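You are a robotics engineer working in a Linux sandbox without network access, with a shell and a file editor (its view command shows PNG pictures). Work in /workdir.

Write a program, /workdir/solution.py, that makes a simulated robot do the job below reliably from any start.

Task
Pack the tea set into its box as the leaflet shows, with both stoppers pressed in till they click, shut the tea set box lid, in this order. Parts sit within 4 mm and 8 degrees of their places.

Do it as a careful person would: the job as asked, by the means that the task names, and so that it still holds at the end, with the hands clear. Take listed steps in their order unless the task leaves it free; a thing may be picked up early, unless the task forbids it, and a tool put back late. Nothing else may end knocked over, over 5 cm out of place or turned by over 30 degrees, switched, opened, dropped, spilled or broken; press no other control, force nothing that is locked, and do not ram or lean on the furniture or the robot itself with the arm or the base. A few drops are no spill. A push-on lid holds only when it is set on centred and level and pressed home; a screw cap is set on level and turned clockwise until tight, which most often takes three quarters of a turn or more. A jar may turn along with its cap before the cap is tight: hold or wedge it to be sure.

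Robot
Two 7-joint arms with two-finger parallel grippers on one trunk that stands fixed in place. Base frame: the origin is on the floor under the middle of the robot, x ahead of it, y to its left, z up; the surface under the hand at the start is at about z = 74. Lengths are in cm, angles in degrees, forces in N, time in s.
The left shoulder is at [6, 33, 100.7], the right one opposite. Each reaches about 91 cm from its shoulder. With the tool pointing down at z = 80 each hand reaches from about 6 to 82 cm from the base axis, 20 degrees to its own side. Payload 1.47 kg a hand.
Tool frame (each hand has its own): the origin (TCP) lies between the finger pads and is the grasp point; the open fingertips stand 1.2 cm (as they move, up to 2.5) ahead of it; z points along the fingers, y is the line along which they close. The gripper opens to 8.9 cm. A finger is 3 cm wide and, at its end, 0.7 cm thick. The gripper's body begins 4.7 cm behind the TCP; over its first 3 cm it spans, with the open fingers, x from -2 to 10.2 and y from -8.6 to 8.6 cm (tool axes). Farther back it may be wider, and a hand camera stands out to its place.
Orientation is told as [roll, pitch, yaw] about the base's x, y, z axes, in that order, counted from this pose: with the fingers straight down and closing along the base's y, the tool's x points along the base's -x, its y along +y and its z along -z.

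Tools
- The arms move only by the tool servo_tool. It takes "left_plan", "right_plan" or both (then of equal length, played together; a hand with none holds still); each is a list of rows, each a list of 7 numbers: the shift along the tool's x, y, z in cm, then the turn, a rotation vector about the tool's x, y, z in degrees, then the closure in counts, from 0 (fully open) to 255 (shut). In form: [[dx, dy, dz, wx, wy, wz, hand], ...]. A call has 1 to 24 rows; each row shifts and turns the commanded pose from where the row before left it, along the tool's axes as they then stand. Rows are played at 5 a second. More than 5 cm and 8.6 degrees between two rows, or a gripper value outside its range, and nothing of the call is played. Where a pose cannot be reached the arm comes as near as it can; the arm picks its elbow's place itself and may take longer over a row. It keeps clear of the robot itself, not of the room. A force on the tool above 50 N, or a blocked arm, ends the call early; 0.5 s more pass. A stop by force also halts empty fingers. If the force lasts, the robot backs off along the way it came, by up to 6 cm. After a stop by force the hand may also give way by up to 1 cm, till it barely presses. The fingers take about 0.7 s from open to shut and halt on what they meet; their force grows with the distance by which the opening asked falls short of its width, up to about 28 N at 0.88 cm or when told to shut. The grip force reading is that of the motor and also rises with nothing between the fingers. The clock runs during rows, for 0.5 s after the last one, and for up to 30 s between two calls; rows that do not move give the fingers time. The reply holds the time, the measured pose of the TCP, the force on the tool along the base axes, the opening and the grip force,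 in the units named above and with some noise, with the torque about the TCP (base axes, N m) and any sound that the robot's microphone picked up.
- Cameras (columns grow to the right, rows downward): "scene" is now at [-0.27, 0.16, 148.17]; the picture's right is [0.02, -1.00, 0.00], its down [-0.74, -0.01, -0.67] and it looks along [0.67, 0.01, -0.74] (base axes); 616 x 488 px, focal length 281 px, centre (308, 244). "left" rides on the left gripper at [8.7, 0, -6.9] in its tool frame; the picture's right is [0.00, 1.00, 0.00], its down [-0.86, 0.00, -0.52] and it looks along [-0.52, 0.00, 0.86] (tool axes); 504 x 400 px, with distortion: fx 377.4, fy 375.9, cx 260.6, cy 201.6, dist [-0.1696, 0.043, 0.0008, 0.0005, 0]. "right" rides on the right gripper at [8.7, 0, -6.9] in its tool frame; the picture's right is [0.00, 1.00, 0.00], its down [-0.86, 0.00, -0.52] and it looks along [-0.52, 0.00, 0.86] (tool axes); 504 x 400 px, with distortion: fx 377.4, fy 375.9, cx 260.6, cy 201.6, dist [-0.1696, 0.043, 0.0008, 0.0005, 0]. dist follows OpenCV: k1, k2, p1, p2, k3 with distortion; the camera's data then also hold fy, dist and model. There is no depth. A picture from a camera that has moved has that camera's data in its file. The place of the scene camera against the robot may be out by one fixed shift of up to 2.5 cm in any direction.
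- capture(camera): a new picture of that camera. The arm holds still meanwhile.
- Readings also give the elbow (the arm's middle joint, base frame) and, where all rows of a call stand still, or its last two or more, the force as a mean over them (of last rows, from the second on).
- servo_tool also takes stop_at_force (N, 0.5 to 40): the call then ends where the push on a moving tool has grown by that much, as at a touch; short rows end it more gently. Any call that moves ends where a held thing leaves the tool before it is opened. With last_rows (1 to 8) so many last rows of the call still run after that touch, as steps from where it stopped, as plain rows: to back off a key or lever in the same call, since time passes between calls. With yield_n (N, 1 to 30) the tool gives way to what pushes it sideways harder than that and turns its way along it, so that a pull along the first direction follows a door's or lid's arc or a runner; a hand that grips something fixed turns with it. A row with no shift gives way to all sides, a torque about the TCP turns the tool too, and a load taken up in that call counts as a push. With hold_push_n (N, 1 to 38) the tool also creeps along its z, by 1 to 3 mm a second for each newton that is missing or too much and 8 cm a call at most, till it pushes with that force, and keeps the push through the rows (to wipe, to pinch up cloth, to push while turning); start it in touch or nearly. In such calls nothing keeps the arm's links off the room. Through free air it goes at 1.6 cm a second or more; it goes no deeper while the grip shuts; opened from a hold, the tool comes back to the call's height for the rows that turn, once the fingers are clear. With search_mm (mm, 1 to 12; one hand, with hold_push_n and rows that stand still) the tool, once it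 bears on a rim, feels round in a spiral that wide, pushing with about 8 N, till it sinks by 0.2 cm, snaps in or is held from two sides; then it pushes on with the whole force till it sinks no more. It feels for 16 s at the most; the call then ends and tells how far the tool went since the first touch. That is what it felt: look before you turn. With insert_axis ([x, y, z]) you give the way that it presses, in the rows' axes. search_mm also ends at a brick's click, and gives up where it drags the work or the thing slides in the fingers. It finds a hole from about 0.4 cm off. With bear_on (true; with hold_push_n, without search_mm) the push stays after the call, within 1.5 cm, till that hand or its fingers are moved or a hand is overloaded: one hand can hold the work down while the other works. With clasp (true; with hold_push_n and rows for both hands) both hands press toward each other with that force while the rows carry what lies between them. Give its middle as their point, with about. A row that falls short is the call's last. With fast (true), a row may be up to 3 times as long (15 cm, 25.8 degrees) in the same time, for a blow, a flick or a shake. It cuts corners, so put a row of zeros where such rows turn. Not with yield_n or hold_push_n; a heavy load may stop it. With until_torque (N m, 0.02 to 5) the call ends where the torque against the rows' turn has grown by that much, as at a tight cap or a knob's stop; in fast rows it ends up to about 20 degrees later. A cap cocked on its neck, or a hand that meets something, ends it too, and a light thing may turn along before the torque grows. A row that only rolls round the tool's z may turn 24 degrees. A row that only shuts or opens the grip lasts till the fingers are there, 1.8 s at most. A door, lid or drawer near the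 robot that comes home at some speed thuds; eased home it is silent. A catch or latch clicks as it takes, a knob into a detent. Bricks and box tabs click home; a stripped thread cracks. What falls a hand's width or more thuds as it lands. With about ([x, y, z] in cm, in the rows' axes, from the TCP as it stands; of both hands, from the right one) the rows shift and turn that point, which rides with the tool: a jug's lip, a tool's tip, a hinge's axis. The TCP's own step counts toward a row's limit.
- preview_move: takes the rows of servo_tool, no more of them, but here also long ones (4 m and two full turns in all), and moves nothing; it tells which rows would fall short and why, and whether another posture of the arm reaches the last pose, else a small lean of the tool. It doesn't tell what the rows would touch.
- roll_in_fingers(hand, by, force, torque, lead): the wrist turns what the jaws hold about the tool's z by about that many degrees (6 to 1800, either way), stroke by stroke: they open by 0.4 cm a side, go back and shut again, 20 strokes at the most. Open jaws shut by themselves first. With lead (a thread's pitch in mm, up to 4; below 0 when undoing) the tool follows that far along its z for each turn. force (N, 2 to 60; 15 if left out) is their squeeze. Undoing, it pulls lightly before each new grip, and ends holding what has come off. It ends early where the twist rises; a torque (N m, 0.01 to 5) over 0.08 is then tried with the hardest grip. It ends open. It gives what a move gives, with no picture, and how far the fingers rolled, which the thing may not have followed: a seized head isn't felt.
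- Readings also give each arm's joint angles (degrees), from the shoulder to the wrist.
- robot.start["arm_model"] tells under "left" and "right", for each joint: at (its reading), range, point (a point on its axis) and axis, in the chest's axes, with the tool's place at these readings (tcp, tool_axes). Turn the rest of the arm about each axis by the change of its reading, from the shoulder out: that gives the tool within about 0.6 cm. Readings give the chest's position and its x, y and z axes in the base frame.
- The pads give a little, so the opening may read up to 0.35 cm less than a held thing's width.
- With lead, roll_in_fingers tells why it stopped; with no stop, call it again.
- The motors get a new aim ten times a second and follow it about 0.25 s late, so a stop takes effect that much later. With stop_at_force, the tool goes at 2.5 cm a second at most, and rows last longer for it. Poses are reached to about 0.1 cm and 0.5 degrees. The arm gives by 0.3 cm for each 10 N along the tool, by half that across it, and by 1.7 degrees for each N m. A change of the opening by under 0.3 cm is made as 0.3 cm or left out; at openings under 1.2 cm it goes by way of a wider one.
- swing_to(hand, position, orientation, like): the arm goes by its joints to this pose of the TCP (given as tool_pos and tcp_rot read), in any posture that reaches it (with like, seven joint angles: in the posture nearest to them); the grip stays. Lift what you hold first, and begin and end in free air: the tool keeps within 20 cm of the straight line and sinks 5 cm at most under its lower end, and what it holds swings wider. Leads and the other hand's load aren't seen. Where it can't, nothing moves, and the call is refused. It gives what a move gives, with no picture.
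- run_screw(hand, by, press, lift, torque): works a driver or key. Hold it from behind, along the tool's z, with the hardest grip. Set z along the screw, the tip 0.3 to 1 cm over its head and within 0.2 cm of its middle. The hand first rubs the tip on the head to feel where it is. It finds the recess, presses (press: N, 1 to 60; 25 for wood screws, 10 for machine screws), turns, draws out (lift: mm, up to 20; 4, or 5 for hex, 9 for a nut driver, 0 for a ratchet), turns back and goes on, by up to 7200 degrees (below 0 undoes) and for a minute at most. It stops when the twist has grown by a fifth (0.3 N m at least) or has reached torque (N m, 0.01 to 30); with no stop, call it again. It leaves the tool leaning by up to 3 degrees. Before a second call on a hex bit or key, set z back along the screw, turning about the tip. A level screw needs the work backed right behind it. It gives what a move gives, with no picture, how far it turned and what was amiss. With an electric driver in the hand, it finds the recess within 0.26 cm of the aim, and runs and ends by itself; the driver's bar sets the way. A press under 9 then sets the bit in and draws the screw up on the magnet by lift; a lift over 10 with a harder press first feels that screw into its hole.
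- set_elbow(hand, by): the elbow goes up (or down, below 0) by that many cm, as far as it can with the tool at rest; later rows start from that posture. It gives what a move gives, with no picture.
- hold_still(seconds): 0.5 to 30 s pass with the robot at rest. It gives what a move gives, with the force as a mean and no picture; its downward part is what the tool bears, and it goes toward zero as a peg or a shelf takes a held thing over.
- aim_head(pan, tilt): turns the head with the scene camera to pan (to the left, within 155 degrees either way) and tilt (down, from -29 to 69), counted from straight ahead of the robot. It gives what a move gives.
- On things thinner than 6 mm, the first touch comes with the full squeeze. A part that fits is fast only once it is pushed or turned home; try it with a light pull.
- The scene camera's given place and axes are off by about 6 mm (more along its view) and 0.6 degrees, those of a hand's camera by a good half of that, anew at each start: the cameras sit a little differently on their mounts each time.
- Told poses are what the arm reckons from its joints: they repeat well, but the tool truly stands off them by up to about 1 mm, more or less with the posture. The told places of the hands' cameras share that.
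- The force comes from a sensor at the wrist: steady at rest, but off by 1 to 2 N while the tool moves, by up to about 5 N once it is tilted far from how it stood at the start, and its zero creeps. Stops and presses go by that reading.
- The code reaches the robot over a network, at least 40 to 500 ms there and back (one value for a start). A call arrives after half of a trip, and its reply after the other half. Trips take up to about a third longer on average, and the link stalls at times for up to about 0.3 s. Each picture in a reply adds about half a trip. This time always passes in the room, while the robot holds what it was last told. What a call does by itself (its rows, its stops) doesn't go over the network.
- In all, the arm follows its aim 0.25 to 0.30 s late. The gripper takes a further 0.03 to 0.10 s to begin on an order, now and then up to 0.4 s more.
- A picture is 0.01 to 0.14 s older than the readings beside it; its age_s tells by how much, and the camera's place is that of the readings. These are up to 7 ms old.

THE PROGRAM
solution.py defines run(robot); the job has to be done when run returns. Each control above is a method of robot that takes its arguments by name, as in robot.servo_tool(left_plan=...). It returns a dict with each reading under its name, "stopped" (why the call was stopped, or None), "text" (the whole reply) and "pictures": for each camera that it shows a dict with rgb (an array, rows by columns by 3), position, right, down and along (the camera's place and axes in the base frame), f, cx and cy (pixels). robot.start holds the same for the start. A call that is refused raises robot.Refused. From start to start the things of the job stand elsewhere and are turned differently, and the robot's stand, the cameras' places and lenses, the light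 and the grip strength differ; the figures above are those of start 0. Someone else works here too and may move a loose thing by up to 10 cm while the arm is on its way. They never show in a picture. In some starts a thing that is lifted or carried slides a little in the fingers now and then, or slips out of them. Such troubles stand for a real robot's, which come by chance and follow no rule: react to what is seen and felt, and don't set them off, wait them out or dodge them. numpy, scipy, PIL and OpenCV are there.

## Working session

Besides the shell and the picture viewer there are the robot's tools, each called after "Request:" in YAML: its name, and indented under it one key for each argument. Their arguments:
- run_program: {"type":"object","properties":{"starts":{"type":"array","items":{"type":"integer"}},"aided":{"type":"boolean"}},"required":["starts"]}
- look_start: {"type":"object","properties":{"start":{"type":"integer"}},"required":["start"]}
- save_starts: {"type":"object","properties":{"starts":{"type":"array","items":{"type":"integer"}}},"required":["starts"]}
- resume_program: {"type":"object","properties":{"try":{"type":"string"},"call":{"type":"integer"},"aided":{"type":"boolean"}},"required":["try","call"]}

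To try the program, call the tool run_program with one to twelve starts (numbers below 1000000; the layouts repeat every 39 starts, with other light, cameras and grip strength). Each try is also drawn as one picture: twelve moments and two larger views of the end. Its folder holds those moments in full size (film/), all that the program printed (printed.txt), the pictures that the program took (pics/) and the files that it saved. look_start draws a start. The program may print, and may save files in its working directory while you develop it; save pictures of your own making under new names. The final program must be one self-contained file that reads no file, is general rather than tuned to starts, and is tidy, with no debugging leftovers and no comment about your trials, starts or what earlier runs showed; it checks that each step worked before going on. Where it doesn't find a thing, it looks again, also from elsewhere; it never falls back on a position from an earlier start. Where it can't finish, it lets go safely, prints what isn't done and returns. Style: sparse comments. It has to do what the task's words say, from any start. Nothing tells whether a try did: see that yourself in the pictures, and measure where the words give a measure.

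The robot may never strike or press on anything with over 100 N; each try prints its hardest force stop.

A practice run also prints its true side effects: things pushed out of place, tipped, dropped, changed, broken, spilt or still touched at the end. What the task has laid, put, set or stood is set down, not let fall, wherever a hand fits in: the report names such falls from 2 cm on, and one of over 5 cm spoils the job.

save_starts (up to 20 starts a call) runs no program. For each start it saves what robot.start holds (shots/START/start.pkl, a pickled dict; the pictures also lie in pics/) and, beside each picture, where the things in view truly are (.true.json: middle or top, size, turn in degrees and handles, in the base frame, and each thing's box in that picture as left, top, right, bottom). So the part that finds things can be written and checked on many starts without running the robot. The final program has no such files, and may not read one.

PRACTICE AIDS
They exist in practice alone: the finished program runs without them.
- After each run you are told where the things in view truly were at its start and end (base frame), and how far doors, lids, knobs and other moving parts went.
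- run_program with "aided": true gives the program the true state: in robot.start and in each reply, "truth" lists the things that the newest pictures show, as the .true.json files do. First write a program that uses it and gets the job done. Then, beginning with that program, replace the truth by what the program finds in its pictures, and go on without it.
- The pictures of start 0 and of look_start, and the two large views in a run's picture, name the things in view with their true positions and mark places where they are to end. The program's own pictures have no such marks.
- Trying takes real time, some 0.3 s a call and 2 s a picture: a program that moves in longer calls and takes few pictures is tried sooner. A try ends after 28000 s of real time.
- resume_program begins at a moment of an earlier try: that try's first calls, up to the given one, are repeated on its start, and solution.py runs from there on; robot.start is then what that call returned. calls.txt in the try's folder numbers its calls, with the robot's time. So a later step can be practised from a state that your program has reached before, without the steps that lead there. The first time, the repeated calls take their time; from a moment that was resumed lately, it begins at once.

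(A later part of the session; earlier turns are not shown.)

```bash
cd /workdir; cat src/f_plan.py
```

```text
# ---------------------------------------------------------------- planning

HOVER, TAB_GAPE = 4.0, 4.8
TILTS = np.array([0, 12, 24, 36, 48, 60, -12.0])
TRUNK = np.array([(x, y, z, 8) for x, y in ((6, 33), (6, -33), (2, 0)) for z in (78, 88, 98)], float)


def hand_balls(opening, load):
    """The hand with what it holds, and with the leeway that each of its pieces needs."""
    balls = np.r_[finger_balls(opening), BODY_BALLS]
    balls[:, 3] += np.clip(0.12 * (-1 - balls[:, 2]), 0, 1)
    return np.r_[balls, np.c_[apply(load.pose, load.kind.hull), np.full(len(load.kind.hull), 0.05)]] if load else balls


def grip_state(kind, pose, heading, tilt):
    """Tool states at which the pads bear on the part at the height of its contact."""
    s, c = np.abs(sin(tilt)) + 1e-6, cos(tilt)
    h = np.maximum(kind.contact - kind.tips, 1.2 * s)
    x = np.minimum(h / (2 * s) - 1.5, 0) * np.sign(tilt)
    z = tip_ahead(kind.width) - np.where(h < 3 * s, h / 2, h - 1.5 * s) / c
    states = np.c_[np.zeros((len(tilt), 3)), heading, tilt]
    R = tool_frame(states)
    return shifted(states, apply(pose, (0, 0, kind.contact)) - R[:, :3, 0] * x[:, None] - R[:, :3, 2] * z[:, None])


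@dataclass
class Way:
    """How one arm takes a part and where it brings it."""
    cost: float
    arm: Arm
    take: np.ndarray
    put: np.ndarray
    short: float                # how far over its place the part has to be let go


@dataclass
class LidMove:
    """A pinch on the sides of the lid's tab, about which the lid pivots as it is led."""
    cost: float
    arm: Arm
    stance: np.ndarray          # heading against the box, and the tab's place across the pad
    angles: np.ndarray
    tilts: np.ndarray
    shy: float = 0              # by how much the fingers stay back, after they touched the lid

    def state(self, box, angle):
        order = np.argsort(self.angles)
        options = np.array([[*self.stance, np.interp(angle, self.angles[order], self.tilts[order])]])
        return self.arm.chain.unwound(backed_off(pinch_states(box, angle, options)[0], self.shy))

    def reversed(self):
        return replace(self, angles=self.angles[::-1], tilts=self.tilts[::-1])


def pinch_states(box, angle, options):
    states = np.c_[np.zeros((len(options), 3)), yaw_of(box) + options[:, 0], options[:, 2]]
    R = tool_frame(states)
    return shifted(states, apply(lid_frame(box, angle), TAB) - R[:, :3, 0] * options[:, 1:2]
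                   - R[:, :3, 2] * (tip_ahead(TAB_WIDTH) - 0.5))


def lazy_path(length, passable, budget):
    """A short path from node 0 to node 1, for which only so many edges are tried."""
    length, known = length + 0.8, {}
    while len(known) < budget:
        before, path = dijkstra(length, indices=0, return_predecessors=True)[1], [1]
        while path[0] > 0:
            path.insert(0, int(before[path[0]]))
        if path[0] < 0:
            break
        for i, j in itertools.pairwise(path):
            if (i, j) not in known:
                known[i, j] = passable(i, j)
            if not known[i, j]:
                for node in (i, j):
                    longer = length[node] > 0.7 * length[i, j]
                    length[node, longer] += 0.05
                    length[longer, node] += 0.05
                length[i, j] = np.inf
                break
        else:
            return path
    return None


@contextmanager
def moved(part, pose):
    was, part.pose = part.pose, pose
    try:
        yield
    finally:
        part.pose = was


class Planner:
    def __init__(self, world, arms):
        self.world, self.arms = world, arms
        self.parked = {arm: arm.balls(arm.posture_at(arm.home)) for arm in arms}
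        self.holds = {}         # the arms that hold the lid, with the room they take up
        self.setbacks = []      # (arm, state) at which something went wrong
        self.random = np.random.default_rng(0)

    def robot_balls(self, arm):
        return np.vstack([TRUNK] + [taken for other, taken in {**self.parked, **self.holds}.items() if other is not arm])

    def hand_room(self, arm, poses, opening, load, ignore=None):
        balls = hand_balls(opening, load)
        return self.world.gaps(apply(poses, balls[:, :3]), balls[:, 3], self.robot_balls(arm), ignore)

    def link_room(self, arm, joints):
        return self.world.gaps(*arm.chain.balls(joints), self.robot_balls(arm)[len(TRUNK):]) - 1

    def room(self, arm, states, opening, load=None, ignore=None, least=0.0):
        """The clearance at each state, negative where it collides or is out of reach."""
        gap = self.hand_room(arm, tool_frame(states), opening, load, ignore)
        free = np.flatnonzero(gap > least)
        if len(free):
            joints, reached = arm.chain.solve(states[free])
            gap[free] = np.where(reached, np.minimum(gap[free], self.link_room(arm, joints)), -1)
        return gap

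    def route(self, arm, goal):
        """Postures from where the arm is to the goal, with a free swing from each to the next."""
        ends = np.array([arm.state, arm.chain.unwound(goal)])
        stops = [arm.posture, arm.posture_at(ends[1])]

        def clearance(joints, poses):
            return np.minimum(self.hand_room(arm, poses, arm.opening, arm.load), self.link_room(arm, joints))

        end_poses = np.array([stop[1] for stop in stops])
        slack = clearance(np.array([stop[0] for stop in stops]), end_poses) - 0.15

        def needed(poses):
            away = norm(((poses[:, None] - end_poses) * [4, 4, 4, 1]).reshape(len(poses), 2, 16))
            return np.minimum((slack + 0.15 * away).min(1), 1.5)

        def free(a, b):
            joints, poses = arm.chain.sweep(a, b)
            path = poses[:, :3, 3]
            return (norm(path - np.linspace(path[0], path[-1], len(path))).max() < 17
                    and path[:, 2].min() > min(path[0, 2], path[-1, 2]) - 4
                    and (clearance(joints, poses) > needed(poses)).all())

        if free(*stops):
            return stops[1:]
        lid = cuboid(lid_frame(self.world.box, self.world.angle), (-HALF_X - 5, HALF_X + 5), (-9, 2 * HALF_Y + 4), (0, LID_DEPTH))
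        for count, shyness in ((150, 0.1), (300, 0.03), (0, 0), (500, 0)):
            states = np.vstack([self.waypoints(ends, count, arm.load is not None), *arm.trail[-12:] * (arm.load is None)])
            states = states[self.room(arm, states, arm.opening, arm.load) > needed(tool_frame(states))]
            nodes = stops + list(zip(arm.chain.solve(states)[0], tool_frame(states)) if len(states) else ())
            joints, places = np.array([node[0] for node in nodes]), np.r_[ends, states][:, :3]
            length = np.abs(joints[:, None] - joints).max(2) + 0.02 * norm(places[:, None] - places)
            length += 20 * ~np.array([in_sight(place, places, [lid]) for place in places])
            # A load is carried low, where a slip does least harm.
            height = np.maximum(places[:, 2] - ends[0, 2] - 1, 0) * shyness * (arm.load is not None)
            if path := lazy_path(length * (1 + height[:, None] + height), lambda i, j: free(nodes[i], nodes[j]), 300 + count):
                return [nodes[k] for k in path[1:]]
        raise Mishap('no free way for the hand')

    def waypoints(self, ends, count, level):
        share = self.random.random((count, 1))
        turned = np.clip(share + self.random.normal(0, 0.6, (count, 1)), 0, 1)
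        nodes = ends[0] + np.c_[share, share, share, turned, turned] * (ends[1] - ends[0])
        noise = self.random.normal(size=(count, 5)) * self.random.choice([3, 8, 18], (count, 1))
        noise[:, 2] = np.abs(noise[:, 2]) * self.random.choice([0.2, 1.3], count)
        nodes += noise * [1, 1, 1, 2, 0 if level else 1]
        near = [move for end in ends for d in (1.5, 3, 5, 9, 15, 24, 34) for move in (shifted(end, UP * d), backed_off(end, d))]
        return np.r_[nodes[nodes[:, 0] > 24], near]

    def misgivings(self, arm, states):
        return 3 * sum(norm((states - state) * [1, 1, 1, 0.1, 0.15]) < 3.5 for other, state in self.setbacks if other is arm)

    def grips(self, arm, part, pose, may_drop):
        """For each heading and tilt: the tool state, its cost, and how far it has to stay above."""
        kind = part.kind
        options = grid(list(kind.askew), TILTS)
        states = arm.chain.unwound(grip_state(kind, pose, yaw_of(pose) + options[:, 0], options[:, 1]))
        cost, short = np.zeros((2, len(states)))
        for height in (HOVER, 2.5, 1.2, 0.6, 0.3, 0):
            alive = np.flatnonzero(np.isfinite(cost) & (short == 0))
            if len(alive):
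                gap = self.room(arm, shifted(states[alive], UP * height), kind.gape, ignore=part)
                stop = (gap <= 0.08) & (height < 0.5) & may_drop
                short[alive[stop]] = height + 0.3
                cost[alive] += np.where(stop | (gap > 0.08), -0.3 * np.clip(gap, 0, 1.5), np.inf)
        wrist = norm(backed_off(states, 24.7)[:, :3] - arm.chain.shoulder)
        twist = np.abs(states[:, 3] - arm.chain.azimuth(states))
        cost += (0.025 * np.abs(options[:, 1]) + 2 * short + 0.08 * np.maximum(wrist - 58, 0)
                 + 0.02 * np.maximum(twist - 130, 0))
        cost += self.misgivings(arm, states)
        shape = (-1, len(TILTS))
        return states.reshape(*shape, 5), cost.reshape(shape), short.reshape(shape)

    def way(self, part, target, arms):
        """The best way to bring the part to the target pose in one grip, or None."""
        kind, ways = part.kind, []
        askew = np.array(kind.askew)
        mismatch = np.where(wrap(askew[:, None] - askew, kind.period or 15) == 0, 0, np.inf)
        for arm in arms:
            takes, taking, shy = self.grips(arm, part, part.pose, not self.world.on_table(part.at))
            if np.isfinite(taking).any():
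                puts, putting, short = self.grips(arm, part, target, kind not in STOPPERS)
                away = np.abs(takes - arm.state)
                taking += 0.002 * away[..., 3] + 0.3 * (away[..., 3:].max(-1) > 8) + 0.4 * (norm(arm.state - arm.home) < 5)
                cost = taking[:, None] + putting + mismatch[..., None] + 0.003 * np.abs(takes[:, None, :, 3] - puts[..., 3])
                a, b, t = np.unravel_index(cost.argmin(), cost.shape)
                if np.isfinite(cost[a, b, t]):
                    take, put = shifted(takes[a, t], UP * shy[a, t]), shifted(puts[b, t], UP * shy[a, t])
                    ways.append(Way(cost[a, b, t], arm, take, put, max(short[b, t] - shy[a, t], 0)))
        return min(ways, key=lambda way: way.cost, default=None)

    def taking_cost(self, part, arms):
        return min(self.grips(arm, part, part.pose, False)[1].min() for arm in arms)

    def staging(self, part, arms, seat):
        """A place on the table to which these arms can bring the part, and from which it can be packed."""
        world = self.world
        takers = [arm for arm in arms if self.taking_cost(part, [arm]) < np.inf]
        for spot, turn in itertools.product(world.free_spots(part) if takers else (), range(0, part.kind.period or 1, 45)):
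            target = frame(spot, yaw_of(world.box) + turn)
            if all(norm(state[:2] - spot[:2]) > 4 for _, state in self.setbacks) and self.way(part, target, takers):
                with self.supposing(LID_OPEN, {}), moved(part, target):
                    if self.way(part, world.seat_pose(seat), self.arms):
                        return target
        return None

    def towing(self, part, arms):
        """For a scoop that lies across the reach: an arm, and the states in which its fingertips tow one end round."""
        options = []
        for end, sense, arm in itertools.product((1, -1), (1, -1), arms if part.kind is SCOOP else ()):
            poses = np.array([part.pose @ frame((-5 * end, 0, 0), sense * a) @ frame((5 * end, 0, 0)) for a in range(0, 56, 5)])
            gaps = self.world.gaps(apply(poses, grid(np.linspace(-4.5, 4.5, 5), [0], [2.5])), np.full(5, 1.2), TRUNK, part)
            poses, costs = poses[np.minimum.accumulate(gaps) > 0], []
            for pose in poses:
                with moved(part, pose):
                    costs.append(min(self.taking_cost(part, [arm]), 5))
            for last in range(2, len(poses)):
                if costs[last] < 5 and (states := self.towing_states(part, arm, poses[:last + 1], 4 * end)) is not None:
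                    cost = np.mean(costs[last - 1:last + 2]) + 0.1 * last + self.misgivings(arm, states[1])
                    options.append((cost, arm, states))
        return min(options, key=lambda option: option[0])[1:] if options else None

    def towing_states(self, part, arm, poses, along):
        """States that lower a corner of the shut fingers into the scoop's trough and follow it, or None."""
        tilts = np.arange(14, 49, 2)
        corners = np.r_[apply(poses[0], [(along, 0, HOVER)]), apply(poses, [(along, 0, 0.4)])[:, 0]]
        for swivel in (0, 20, -20, 40, -40):
            states = np.c_[np.zeros((len(tilts), 3)), 0 * tilts + bearing(part.at - arm.chain.shoulder) + swivel, tilts]
            R = tool_frame(states)
            centring = np.clip(1.1 / np.tan(np.radians(2 * tilts)), 0, 0.8)[:, None] * np.cross(UP, R[:, :3, 1])
            states = np.array([shifted(states, corner - centring - apply(R, [(-1.5, 0, tip_ahead(0))])[:, 0]) for corner in corners])
            free = self.room(arm, states.reshape(-1, 5), 0, ignore=part).reshape(len(corners), -1) > 0.1
            choice = np.where(free, np.abs(tilts - 34), np.inf).argmin(1)
            if free.any(1).all() and np.abs(np.diff(tilts[choice])).max() < 7:
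                return states[np.arange(len(corners)), choice]
        return None

    @contextmanager
    def supposing(self, angle, holds):
        before = self.world.angle, self.holds
        self.world.angle, self.holds = angle, holds
        try:
            yield
        finally:
            self.world.angle, self.holds = before

    def lid_move(self, arms, start, end):
        """The best way for one of these arms to lead the lid from one angle to another, or None."""
        tilts, angles = np.arange(-20, 91, 4), np.linspace(start, end, 10)
        options, change = grid((90, -90), (-1.2, -0.95, -0.5, 0, 0.5, 0.95), tilts), np.abs(tilts[:, None] - tilts)
        moves = []
        for arm in arms:
            history, costs = [], options[:, 1].reshape(-1, len(tilts))**4
            for angle in angles:
                states = arm.chain.unwound(pinch_states(self.world.box, angle, options))
                with self.supposing(angle, {}):
                    gap = self.room(arm, states, TAB_GAPE)
                    if angle in (start, end):
                        gap[self.room(arm, backed_off(states, HOVER), TAB_GAPE) < 0.1] = -1
                reach = np.maximum(norm(backed_off(states, 24.7)[:, :3] - arm.chain.shoulder) - 58, 0)
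                here = 0.015 * reach - 0.3 * np.minimum(gap, 0.5) + self.misgivings(arm, states)
                here = np.where(gap > 0.12, here, np.inf).reshape(costs.shape)
                total = costs[:, None, :] + np.where(change < 13, 0.003 * change**2, np.inf)
                history.append(total.argmin(2))
                costs = total.min(2) + here
            if np.isfinite(costs).any():
                row, column = np.unravel_index(costs.argmin(), costs.shape)
                columns = [column]
                for choice in history[:0:-1]:
                    columns.insert(0, choice[row, columns[0]])
                moves.append(LidMove(costs.min(), arm, options[row * len(tilts), :2], angles, tilts[columns]))
        return min(moves, key=lambda move: move.cost, default=None)

    def lid_moves(self, arms, end):
        """Moves after which one of these arms has the lid at this angle; it may change hands where it is poised."""
        start = self.world.angle
        if direct := self.lid_move(arms, start, end):
            return [direct]
        relay = [self.lid_move(self.arms, start, LID_POISED), self.lid_move(arms, LID_POISED, end)]
        return relay if all(relay) else []

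    def lowerings(self):
        """Ways to get the lid out of the way: its moves, the angle, and the arms that stay busy with it."""
        for arms, angle in [(self.arms, LID_POISED)] + [([arm], angle) for arm in self.arms for angle in (20, 45)]:
            if moves := self.lid_moves(arms, angle):
                arm = moves[-1].arm
                holds = {arm: arm.balls(arm.posture_at(moves[-1].state(self.world.box, angle)))}
                yield moves, angle, {} if angle == LID_POISED else holds
```

```bash
cd /workdir; cat src/e_world.py src/d_scene.py
```

```text
# ---------------------------------------------------------------- what is known of the table

class World:
    SHAPE = (100, 150)
    CORNER = np.array([15, -75])

    def __init__(self):
        self.box, self.angle, self.parts = frame(), LID_OPEN, []
        self.standing, self.room, self.lid_in_doubt = [], [], False
        self.mirages = []       # (kind, place) where the fingers found nothing
        self.cells = grid(*map(np.arange, self.SHAPE), [TABLE]) + [*self.CORNER, 0]
        self.seen = np.zeros(len(self.cells))
        self.bare = np.zeros(len(self.cells), bool)
        self.clutter = np.full(self.SHAPE, 99.0)

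    def furnish(self, scene):
        self.front, self.left = find_table(scene, self.box)
        back = self.front + TABLE_DEPTH
        self.leaflet = find_leaflet(scene, self.box, back)
        # The strip beyond the leaflet, where other leaflets stand, is kept clear as well.
        along = (-22, 90) if self.leaflet[1, 3] < self.box[1, 3] else (-90, 22)
        self.standing = [cuboid(self.leaflet @ frame(LEAFLET[0] * [0, 1, 0], (-30, 0, 0)), along, (-0.7, 20), (0, 31.5))]
        self.room = [cuboid(frame(), (self.front, back), (-150, self.left), (0, TABLE)),
                     cuboid(frame(), (back - 1, 200), (-200, 200), (0, 250))]

    def solids(self):
        return box_solids(self.box, self.angle) + self.standing

    def on_table(self, points, margin=0.0):
        """Whether points lie on the open table, off the box and the leaflet."""
        local, behind = apply(inverse(self.box), points), apply(inverse(self.leaflet), points)
        return ((points[..., 0] > self.front + margin) & (points[..., 0] < self.front + TABLE_DEPTH - 4)
                & (points[..., 1] < self.left - margin) & (points[..., 1] > self.box[1, 3] - 62)
                & ((np.abs(local[..., 0]) > HALF_X + margin) | (np.abs(local[..., 1]) > HALF_Y + margin))
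                & ((np.abs(behind[..., 0]) > 21) | (behind[..., 1] < -9 - margin)))

    def loose(self, kind=None):
        return [part for part in self.parts if part.seat is None and kind in (None, part.kind)]

    def filling(self, seat):
        return next((part for part in self.parts if part.seat is seat), None)

    def empty_seats(self):
        return [seat for seat in SEATS if not self.filling(seat)]

    def ready_for(self, seat):
        return all(empty.kind is not seat.host for empty in self.empty_seats())

    def missing(self):
        return Counter(seat.kind for seat in SEATS) - Counter(part.kind for part in self.parts if part.sure)

    def seat_pose(self, seat):
        host = next((s for s in SEATS if s.kind is seat.host), None)
        return (self.seat_pose(host) if host else self.box) @ frame(seat.at)

    def set_box(self, box):
        for part in self.parts:
            if part.seat:
                part.pose = box @ inverse(self.box) @ part.pose
        self.box = box

    def gaps(self, centres, radii, others, ignore=None):
        """For each set of balls, its least distance from anything in the room."""
        rim = [cuboid(self.box, x, y, (0, RIM)) for x, y in (
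            ((-HALF_X, HALF_X), (-HALF_Y, 0.4 - HALF_Y)), ((-HALF_X, 0.4 - HALF_X), (-HALF_Y, HALF_Y)),
            ((HALF_X - 0.4, HALF_X), (-HALF_Y, HALF_Y)))]
        foam = cuboid(self.box, (-HALF_X, HALF_X), (-HALF_Y, HALF_Y), (0, FOAM))
        gap = np.full(centres.shape[:-1], np.inf)
        for planes in self.solids()[1:] + self.room + rim + [foam]:
            d = np.maximum(centres @ planes[:, :3].T - planes[:, 3], 0)
            gap = np.minimum(gap, np.einsum('...i,...i', d, d))
        gap = np.sqrt(gap)
        low = centres[..., 2] - radii < TABLE + 15
        points = centres[low]
        index = np.clip((points[:, :2] - self.CORNER).round().astype(int), 0, np.subtract(self.SHAPE, 1))
        near = np.hypot(self.clutter[tuple(index.T)], np.maximum(points[:, 2] - TABLE - 4.6, 0))
        for part in self.parts:
            for x, r, _, top in part.kind.columns if part is not ignore else ():
                d = points - apply(part.pose, (x, 0, top))
                near = np.minimum(near, np.hypot(np.maximum(np.hypot(d[:, 0], d[:, 1]) - r, 0), np.maximum(d[:, 2], 0)))
        gap[low] = np.minimum(gap[low], near)
        lower, upper = centres.min((0, 1)), centres.max((0, 1))
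        for ball in others[norm(others[:, :3] - np.clip(others[:, :3], lower, upper)) < others[:, 3] + 10]:
            d = centres - ball[:3]
            gap = np.minimum(gap, np.sqrt(np.einsum('...i,...i', d, d)) - ball[3])
        return (gap - radii).min(-1)

    def in_view(self, view, cells):
        """Whether a part at each of these places would show well."""
        shown = view.depth(cells) < 48
        for offset in circle(2.2, 1.5, 4):
            shown[shown] = view.shows(cells[shown] + offset)
        return shown

    def note(self, view):
        """Enter what a picture shows: the parts on the table, and where it is bare."""
        guesses = [(kind, pose) for kind, pose in blobs(view) if self.on_table(pose[:3, 3]) and view.depth(pose[:3, 3]) < 50]
        guesses += [(part.kind, part.pose) for part in self.loose() if self.on_table(part.at) and self.in_view(view, part.at[None])[0]]
        sightings = [one for one in judge(view, guesses) if self.on_table(one.pose[:3, 3], 0.5)
                     and all(kind is not one.kind or norm(at - one.pose[:3, 3]) > 1.5 for kind, at in self.mirages)]
        found = []
        for group in detect(view, sightings):
            best = group[0]
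            part = min((p for p in self.loose() if p not in found), key=lambda p: norm(p.at - best.pose[:3, 3]), default=None)
            if part is None or norm(part.at - best.pose[:3, 3]) > 2.5:
                if (best.shown < 0.85 and best.score < 0.7) or (best.score < 0.6 and not self.missing()[best.kind]):
                    continue
                part = Part(best.kind, best.pose)
                self.parts.append(part)
            self.update(part, view, group)
            found.append(part)
        self.seen += self.in_view(view, self.cells)
        for part in self.loose():
            if part not in found and self.on_table(part.at) and self.in_view(view, part.at[None])[0]:
                part.trust -= 0.25
                gone = view.scale(part.at) > 0.4 * part.weight and likeness(view, part.kind, part.pose)[0] < 0.12
                if gone or part.trust < 0:
                    self.forget(part, 14 if part.sure else 0)
        self.bare |= view.shows(self.cells) & (norm(view.sample(view.project(self.cells))[:, :2]) < 0.09)
        for part in self.loose():
            for x, r, _, top in part.kind.columns:
                self.bare |= norm(self.cells - apply(part.pose, (x, 0, 0))) < r + 1.5 + 0.5 * top
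        taken = ndimage.binary_opening((self.on_table(self.cells, 1.5) & ~self.bare).reshape(self.SHAPE), np.ones((3, 3)))
        taken[0, 0] = True
        self.clutter = np.maximum(ndimage.distance_transform_edt(~taken) - 1, 0)

    def update(self, part, view, sightings):
        weight = max(one.shown for one in sightings)**2 * float(view.scale(part.at))
        for one in sightings:
            part.votes[one.kind] = part.votes.get(one.kind, 0) + one.score * weight**2
        kind = max(part.votes, key=part.votes.get)
        pose, score = next(((one.pose, one.score) for one in sightings if one.kind is kind), (None, 0))
        if pose is None:
            part.trust -= 0.25
            return
        if kind is not part.kind or norm(pose[:3, 3] - part.at) > 1.0:
            part.kind, part.trust, part.weight, part.turn_weight = kind, 0, 0, 0
        part.trust = min(part.trust + score - 0.3, 1.5)
        if weight > 0.8 * part.weight:
            part.pose, part.weight = frame(pose[:3, 3], yaw_of(pose if kind is SCOOP else part.pose)), weight
        if len(kind.marks):
            turned, clarity = turn_of(view, kind, pose)
            if clarity * weight > part.turn_weight:
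                part.pose, part.turn_weight = frame(part.at, yaw_of(turned)), clarity * weight

    def forget(self, part, radius):
        """The part is not where it was: the table around has to be looked at again."""
        if part in self.parts:
            self.parts.remove(part)
        self.seen[norm((self.cells - part.at)[:, :2]) < radius] = 0

    def free_spots(self, part):
        """Places on the table with room for the part, the roomiest and nearest first."""
        free = self.bare & self.on_table(self.cells, 1) & (self.seen >= 1)
        for other in self.parts:
            for x, r, _, _ in other.kind.columns if other is not part else ():
                free &= norm((self.cells - apply(other.pose, (x, 0, 0)))[:, :2]) > r
        local = apply(inverse(self.box), self.cells)
        free &= (np.abs(local[:, 0]) > HALF_X + 3) | (local[:, 1] < -HALF_Y - 3) | (local[:, 1] > 30)
        room = ndimage.distance_transform_edt(free.reshape(self.SHAPE)).ravel() - part.kind.extent
        cost = 0.25 * np.maximum(self.cells[:, 0] - 55, 0) + 0.03 * norm(self.cells - part.at) - np.minimum(room, 4)
        spots = []
        for i in np.flatnonzero(room > 1.5)[np.argsort(cost[room > 1.5])]:
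            if len(spots) < 14 and all(norm(self.cells[i] - spot) > 9 for spot in spots):
                spots.append(self.cells[i])
        return spots


# ---------------------------------------------------------------- the scene from the head

def box_solids(box, angle):
    """What of the box blocks the view."""
    lid, length, wall = lid_frame(box, angle), 2 * HALF_Y, 0.45
    across, deep = (-HALF_X, HALF_X), (0, LID_DEPTH)
    return [cuboid(box, across, (-HALF_Y, HALF_Y), (0, FOAM - 0.7)),
            cuboid(lid, across, (0, length), (LID_DEPTH - wall, LID_DEPTH)),
            cuboid(lid, across, (0, wall), deep), cuboid(lid, across, (length - wall, length), deep),
            cuboid(lid, (-HALF_X, wall - HALF_X), (0, length), deep),
            cuboid(lid, (HALF_X - wall, HALF_X), (0, length), deep)]


def box_corners(box, angle):
    return (apply(box, grid((-HALF_X, HALF_X), (-HALF_Y, HALF_Y), (0, RIM))),
            apply(lid_frame(box, angle), grid((-HALF_X, HALF_X), (0, 2 * HALF_Y), (0, LID_DEPTH))))


def box_coloured(view):
    tone = view.tone
    return ((tone[..., 0] < -0.45) | (tone[..., 1] > 0.5)) & (tone[..., 2] > 3.4)


def box_drawn(view, box, angle):
    drawn = np.zeros(view.covered.shape, np.uint8)
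    for corners in box_corners(box, angle):
        view.paint(corners, drawn)
    return drawn > 0


def find_lid(view, box):
    """At which of its resting angles the lid stands."""
    votes = np.where(box_coloured(view), 1, -1)
    return max((0, LID_POISED, LID_OPEN), key=lambda angle: votes[box_drawn(view, box, angle)].sum())


def find_box(view):
    """The pose at which the open box best covers the picture's red and yellow, and how well."""
    labels, count = ndimage.label(ndimage.binary_opening(box_coloured(view), iterations=2))
    yellow = np.bincount(labels[view.tone[..., 1] > 0.6], minlength=count + 2)[1:]
    red = np.bincount(labels[view.tone[..., 0] < -0.6], minlength=count + 2)[1:]
    mask = ndimage.binary_fill_holes(labels == np.minimum(10 * yellow, red).argmax() + 1)
    if not mask.any():
        return frame(), 0.0
    middle = view.point_at(np.argwhere(mask).mean(0)[::-1], TABLE + 8)[0]

    def mismatch(x):
        drawn = box_drawn(view, frame((x[0], x[1], TABLE), x[2]), LID_OPEN)
        return -np.count_nonzero(mask & drawn) / np.count_nonzero(mask | drawn)

    seeds = [np.array([middle[0] + 7 * sin(a), middle[1] - 7 * cos(a), a]) for a in range(0, 360, 30)]
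    best = min((minimize(mismatch, x, method='Nelder-Mead',
                         options=dict(initial_simplex=x + np.diag([4, 4, 12, 0])[:, :3], xatol=0.1, fatol=0.002))
                for x in seeds), key=lambda result: result.fun)
    return frame((*best.x[:2], TABLE), best.x[2]), -best.fun


def find_table(view, box):
    """Where the table ends toward the robot and on the left."""
    def darkening(points, columns):
        light = np.median(view.sample(view.project(points), outside=0)[:, 2].reshape(-1, columns), 1)
        return ((light[:-4] - light[4:]) * (light[4:] > 0)).argmax() + 2

    xs, ys = np.arange(box[0, 3] - 10, 12, -0.5), np.arange(box[1, 3] + 22, box[1, 3] + 65, 0.5)
    front = xs[darkening(grid(xs, np.linspace(-40, 35, 40), [TABLE]), 40)]
    return front, ys[darkening(grid(ys, front + np.linspace(2, 25, 20), [TABLE])[:, [1, 0, 2]], 20)]


def find_leaflet(view, box, back):
    """The leaflet that stands along the table's back: with its y toward the wall."""
    edges = outline(LEAFLET, 2)
    best = np.array([back - 13, box[1, 3], -90])
    for steps in ((np.arange(-5, 4.1), np.arange(-62, 63), (-3, 0, 3)), [np.arange(-1.5, 1.6, 0.5)] * 3):
        options = best + grid(*steps)
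        poses = np.array([frame((x, y, TABLE), a) for x, y, a in options])
        pixels, normals = on_screen(view, edges, poses)
        inside, outside = view.sample(pixels - 1.5 * normals), view.sample(pixels + 1.5 * normals)
        step = np.clip(inside[..., 2] - outside[..., 2], -0.05, 0.2) * (norm(inside[..., :2]) < 0.15)
        step[(norm(inside[..., :2]) > 0.4) | (norm(outside[..., :2]) > 0.4)] = 0.03
        best = options[np.nan_to_num(step).mean(1).argmax()]
    return frame((*best[:2], TABLE), best[2])
```

```bash
cd /workdir/dev; cat > tgrip.py <<'E'
import glob,re,sys,collections,numpy as np
R=collections.defaultdict(list)
for d in sorted(glob.glob('/workdir/runs/0*/trace.txt')):
    cur=None
    for l in open(d):
        m=re.search(r"## reach_for \('(.*?)', array\(\[(.*?)\]\), (-?\d+), '(\w+)', array\(\[(.*?)\]\)",l)
        if m: t=[float(x) for x in m[5].split(',')];cur=(m[1],round(t[3]-int(m[3])),t[4],d.split('/')[-2]);mm=re.search(r"'yaw', (-?\d+)",l);cur+=(mm and int(mm[1]),)
        if cur and 'take>grip' in l:
            o=float(re.search(r' o (\S+)',l)[1]);R[cur[0]].append(((cur[1]+180)%360-180,cur[2],o,cur[4]));cur=None
for k in sys.argv[1:]:
    print(k,' '.join('%d/%d:%.2f'%(r[0],r[1],r[2]) for r in sorted(set(R[k]),key=lambda r:(r[0]%180,r[1]))))
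E
./py tgrip.py pot pitcher 'pot lid' 'black stopper'; awk '/^10[5-9] /,/^120 /' ../runs/027_start64/trace.txt | cut -c1-200 | sed 's/attempt>fill>//; s/J \[[^]]*\]//' | tail -22
```

```text
pot 0/0:7.20 -180/12:7.22 0/12:7.17 30/0:7.21 45/0:6.99 45/0:7.00 45/12:6.95 45/36:6.99 45/36:6.99 -45/0:6.97 -45/0:6.96 -45/0:6.95 -45/0:7.04 -45/0:7.13 135/12:6.99 -45/12:7.00 135/24:6.96 135/36:6.99 135/36:6.96 -15/12:7.04
pitcher 0/-12:5.24 0/0:5.27 0/0:5.28 0/0:5.27 0/12:5.21 15/12:5.11 -165/12:5.11 30/0:5.28 -135/0:5.08 135/12:5.12 135/12:5.08 135/36:5.08 150/0:5.33 150/0:5.28 -30/12:5.24 150/12:5.20 -30/12:5.26 -15/0:5.08 -15/0:5.16
pot lid 0/0:1.30 0/0:1.27 0/12:1.28 0/12:1.27 -150/24:1.27 -105/0:1.30 -105/0:1.27 75/12:1.27 90/12:1.27 90/12:0.00 -45/0:1.29 -30/0:1.18 150/0:1.28 150/36:1.27 -15/0:1.27 -15/0:1.29
black stopper 0/0:3.96 15/12:3.07 15/12:3.92 15/12:3.95 15/12:3.92 15/12:3.91 60/0:4.00 -105/48:4.03 -75/48:4.05 -30/0:4.00 -30/0:4.00
  ## feel_down (None, np.float64(-0.06))
106 185 r pack>put>press_home>line 2 [65.65 -2.31 81.69] [  -0.1   12.  -134.9] F [ 0.4  0.5 -0.3] o 5.12 23.1  M [-0.05 -0.01  0.  ] stopped in row 2 (right hand): the 
107 186 r pack>put>release>grip 1 [65.64 -2.31 81.69] [  -0.1   12.  -134.9] F [ 0.2  0.4 -0.2] o 6.43 0.1  M [-0.05  0.02  0.  ] 
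108 188 r pack>put>release>line 5 [65.64 -2.32 85.7 ] [  -0.1   11.9 -134.9] F [ 0.1  0.6 -0.3] o 6.43 0.0  M [-0.07  0.01 -0.01] 
109 PIC 31 right fill>pack>look>look
    refit_box box agree 0.98 d [ 0.01 -0.    0.01] rot [0.   0.   0.01]
    sits_well pitcher agree 0.77 d [ 0.09 -0.12  0.08] rot [-0.36 -1.26 -2.4 ]
  ## sits_well ('pitcher', True, array([ 0.1 , -0.11,  0.08, -0.3 , -1.27,  3.6 ]), ('true', [0.02, -0.12, -0.02], 'yaw', -4, 'tilt', 0, 'box', [0.01, -0.04]))
110 191 r travel>park>go>swing 0 [ 27.98 -48.03 112.02] [ -0.1  10.2 170. ] F [ 0.3  0.3 -0.3] o 6.43 0.0  M [-0.04  0.05 -0.01] 
111 194 l reach_for>travel>go>swing 0 [85.38 34.11 82.26] [  0.1  23.9 149. ] F [0.  0.3 0.5] o 6.67 0.0  M [-0.02  0.02 -0.01] 
112 195 l reach_for>travel>go>grip 1 [85.39 34.14 82.36] [  0.1  23.9 149. ] F [0.  0.3 0.5] o 8.36 0.1  M [-0.02  0.01 -0.02] 
113 PIC 32 left pack>reach_for>look>look
    judge [('pot', 0.83, 1.0, [-0.01, -0.1])]
  ## reach_for ('pot', array([85.19, 34.15, 74.  ]), -166, 'left', array([ 85.36,  34.05,  78.32, -31.  ,  24.  ]), array([66.12,  7.2 , 79.11, 45.15, 24.  ]), np.float64(0.3), ('true', [-0.07, 0.05, 
114 197 l pack>take>align>line 3 [85.36 34.02 81.3 ] [  0.1  23.9 149.1] F [-0.1  0.4  0.5] o 8.36 0.1  M [-0.03  0.01 -0.02] 
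115 199 l fill>pack>take>line 7 [85.34 34.05 78.37] [  0.1  23.9 149.1] F [-0.1  0.5  0.5] o 8.36 0.1  M [-0.04  0.01 -0.03] 
116 201 l fill>pack>take>grip 1 [85.33 34.05 78.37] [  0.2  23.9 149.1] F [0.1 0.5 0.5] o 6.96 27.9  M [-0.06  0.03 -0.04] 
117 203 l fill>pack>take>line 5 [85.31 34.03 82.36] [  0.1  23.9 149.1] F [-0.1  0.4  0.6] o 6.24 0.2  M [-0.04  0.01 -0.03] stopped in row 5 (left hand): the held thing
!! Setback: lifting the pot was stopped: stopped in row 5 (left hand): the held thing left the tool; the commanded pose is now the measured one
118 205 l attempt>recover>line 6 [85.33 34.01 87.38] [  0.1  23.9 149.1] F [-0.1  0.4  0.3] o 6.24 0.0  M [-0.04 -0.01 -0.03] 
119 206 l seek>travel>go>swing 0 [82.59 36.99 95.52] [  0.2  31.  131.8] F [-0.5  0.4  0.4] o 6.24 0.1  M [-0.02 -0.05  0.  ] 
120 207 l seek>travel>go>grip 1 [82.61 37.02 95.63] [  0.1  31.  131.8] F [-0.1  0.2  0.9] o 8.88 0.1  M [ 0.03  0.03 -0.01] 
```

```bash
cd /workdir; for s in 42 44 47 51 64 72; do grep -B3 -E "## sits_well \('(pitcher|pot lid)" runs/027_start$s/trace.txt | grep -E "PIC|sits_well" | sed 's/np.float64//g; s/array//g; s/fill>pack>look>look//' | cut -c1-170 | paste - - - | sed "s/^/$s /; s/  */ /g; s/sits_well [a-z ]* agree/ag/; s/d \[.*## sits_well//"; done
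```

```text
42 150 PIC 44 right 	 ag 0.72  ('pitcher', False, ([ 0.11, -0.12, 0.01, -0.66, -1.28, 6.45]), ('true', [0.04, -0.2, -0.1], 'yaw', 1, 'tilt', 0, 'box', [0.19, 0.2]))
42 164 PIC 47 right 	 ag 0.73  ('pitcher', True, ([0.05, 0.01, 0.11, 1.04, 0.23, 0.12]), ('true', [0.15, -0.19, -0.01], 'yaw', -1, 'tilt', 0, 'box', [0.3, 0.29]))
44 96 PIC 27 right 	 ag 0.79  ('pitcher', True, ([ 0.07, 0.01, 0.08, -0.62, -0.39, 1.05]), ('true', [0.05, 0.05, -0.06], 'yaw', 1, 'tilt', 0, 'box', [0.07, -0.03]))
44 239 PIC 51 left 	 ag 0.91  ('pot lid', False, ([ 0.14, -0.17, 0. , -0.77, 0.73, -8.38]), ('true', [-0.05, -0.12, -0.4], 'yaw', 0, 'tilt', 0, 'box', [0.21, -0.27]))
44 257 PIC 55 left 	 ag 0.89  ('pot lid', True, ([ 0.12, -0.06, -0.05, -0.08, -0. , 2.26]), ('true', [-0.05, -0.12, -0.38], 'yaw', 8, 'tilt', 0, 'box', [0.18, -0.24]))
47 92 PIC 25 right 	 ag 0.74  ('pitcher', False, ([-0.06, -0.02, 0.08, -0.02, 0.91, 6.37]), ('true', [0.05, 0.01, -0.03], 'yaw', 0, 'tilt', 0, 'box', [-0.02, 0.0]))
47 110 PIC 28 left 	 ag 0.82  ('pitcher', True, ([-0.01, -0.08, 0.06, -0.82, 1.09, 0.91]), ('true', [0.12, 0.03, -0.04], 'yaw', 0, 'tilt', 0, 'box', [-0.09, -0.08]))
47 235 PIC 47 left 	 ag 0.97  ('pot lid', True, ([ 0.24, 0.08, 0.06, -0.04, 1.39, -0.55]), ('true', [0.07, 0.07, -0.35], 'yaw', 1, 'tilt', 0, 'box', [-0.04, -0.07]))
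51 246 PIC 71 right 	 ag 0.83  ('pitcher', True, ([-0.1 , -0.04, 0.12, 0.23, -0.06, -2.55]), ('true', [-0.21, 0.02, 0.01], 'yaw', -3, 'tilt', 0, 'box', [0.04, -0.22]))
51 462 PIC 107 right 	 ag 0.97  ('pot lid', True, ([ 0.24, 0.25, 0.09, -1.71, 0.44, 1.06]), ('true', [0.15, 0.15, -0.24], 'yaw', 1, 'tilt', 0, 'box', [0.02, -0.07]))
64 95 PIC 28 right 	 ag 0.69  ('pitcher', False, ([ 0.06, -0.01, 0.11, -0.13, -1.01, 7.31]), ('true', [0.01, -0.01, -0.01], 'yaw', 2, 'tilt', 0, 'box', [0.01, -0.03]))
64 109 PIC 31 right 	 ag 0.77  ('pitcher', True, ([ 0.1 , -0.11, 0.08, -0.3 , -1.27, 3.6 ]), ('true', [0.02, -0.12, -0.02], 'yaw', -4, 'tilt', 0, 'box', [0.01, -0.04]))
64 229 PIC 53 left 	 ag 0.84  ('pot lid', False, ([-0.04, -0.05, 0.05, -1.25, 0.75, 6.76]), ('true', [-0.15, -0.13, -0.28], 'yaw', 2, 'tilt', 0, 'box', [0.14, -0.08]))
72 121 PIC 37 right 	 ag 0.83  ('pitcher', True, ([ 0.01, 0.02, 0.13, 0.08, -0.4 , -5.19]), ('true', [-0.0, -0.04, -0.02], 'yaw', -5, 'tilt', 0, 'box', [0.02, 0.04]))
72 269 PIC 61 left 	 ag 0.95  ('pot lid', True, ([ 0.1 , 0.11, -0.02, -0.01, -0.6 , -3.01]), ('true', [-0.12, 0.01, -0.33], 'yaw', 1, 'tilt', 0, 'box', [0.13, -0.2]))
```

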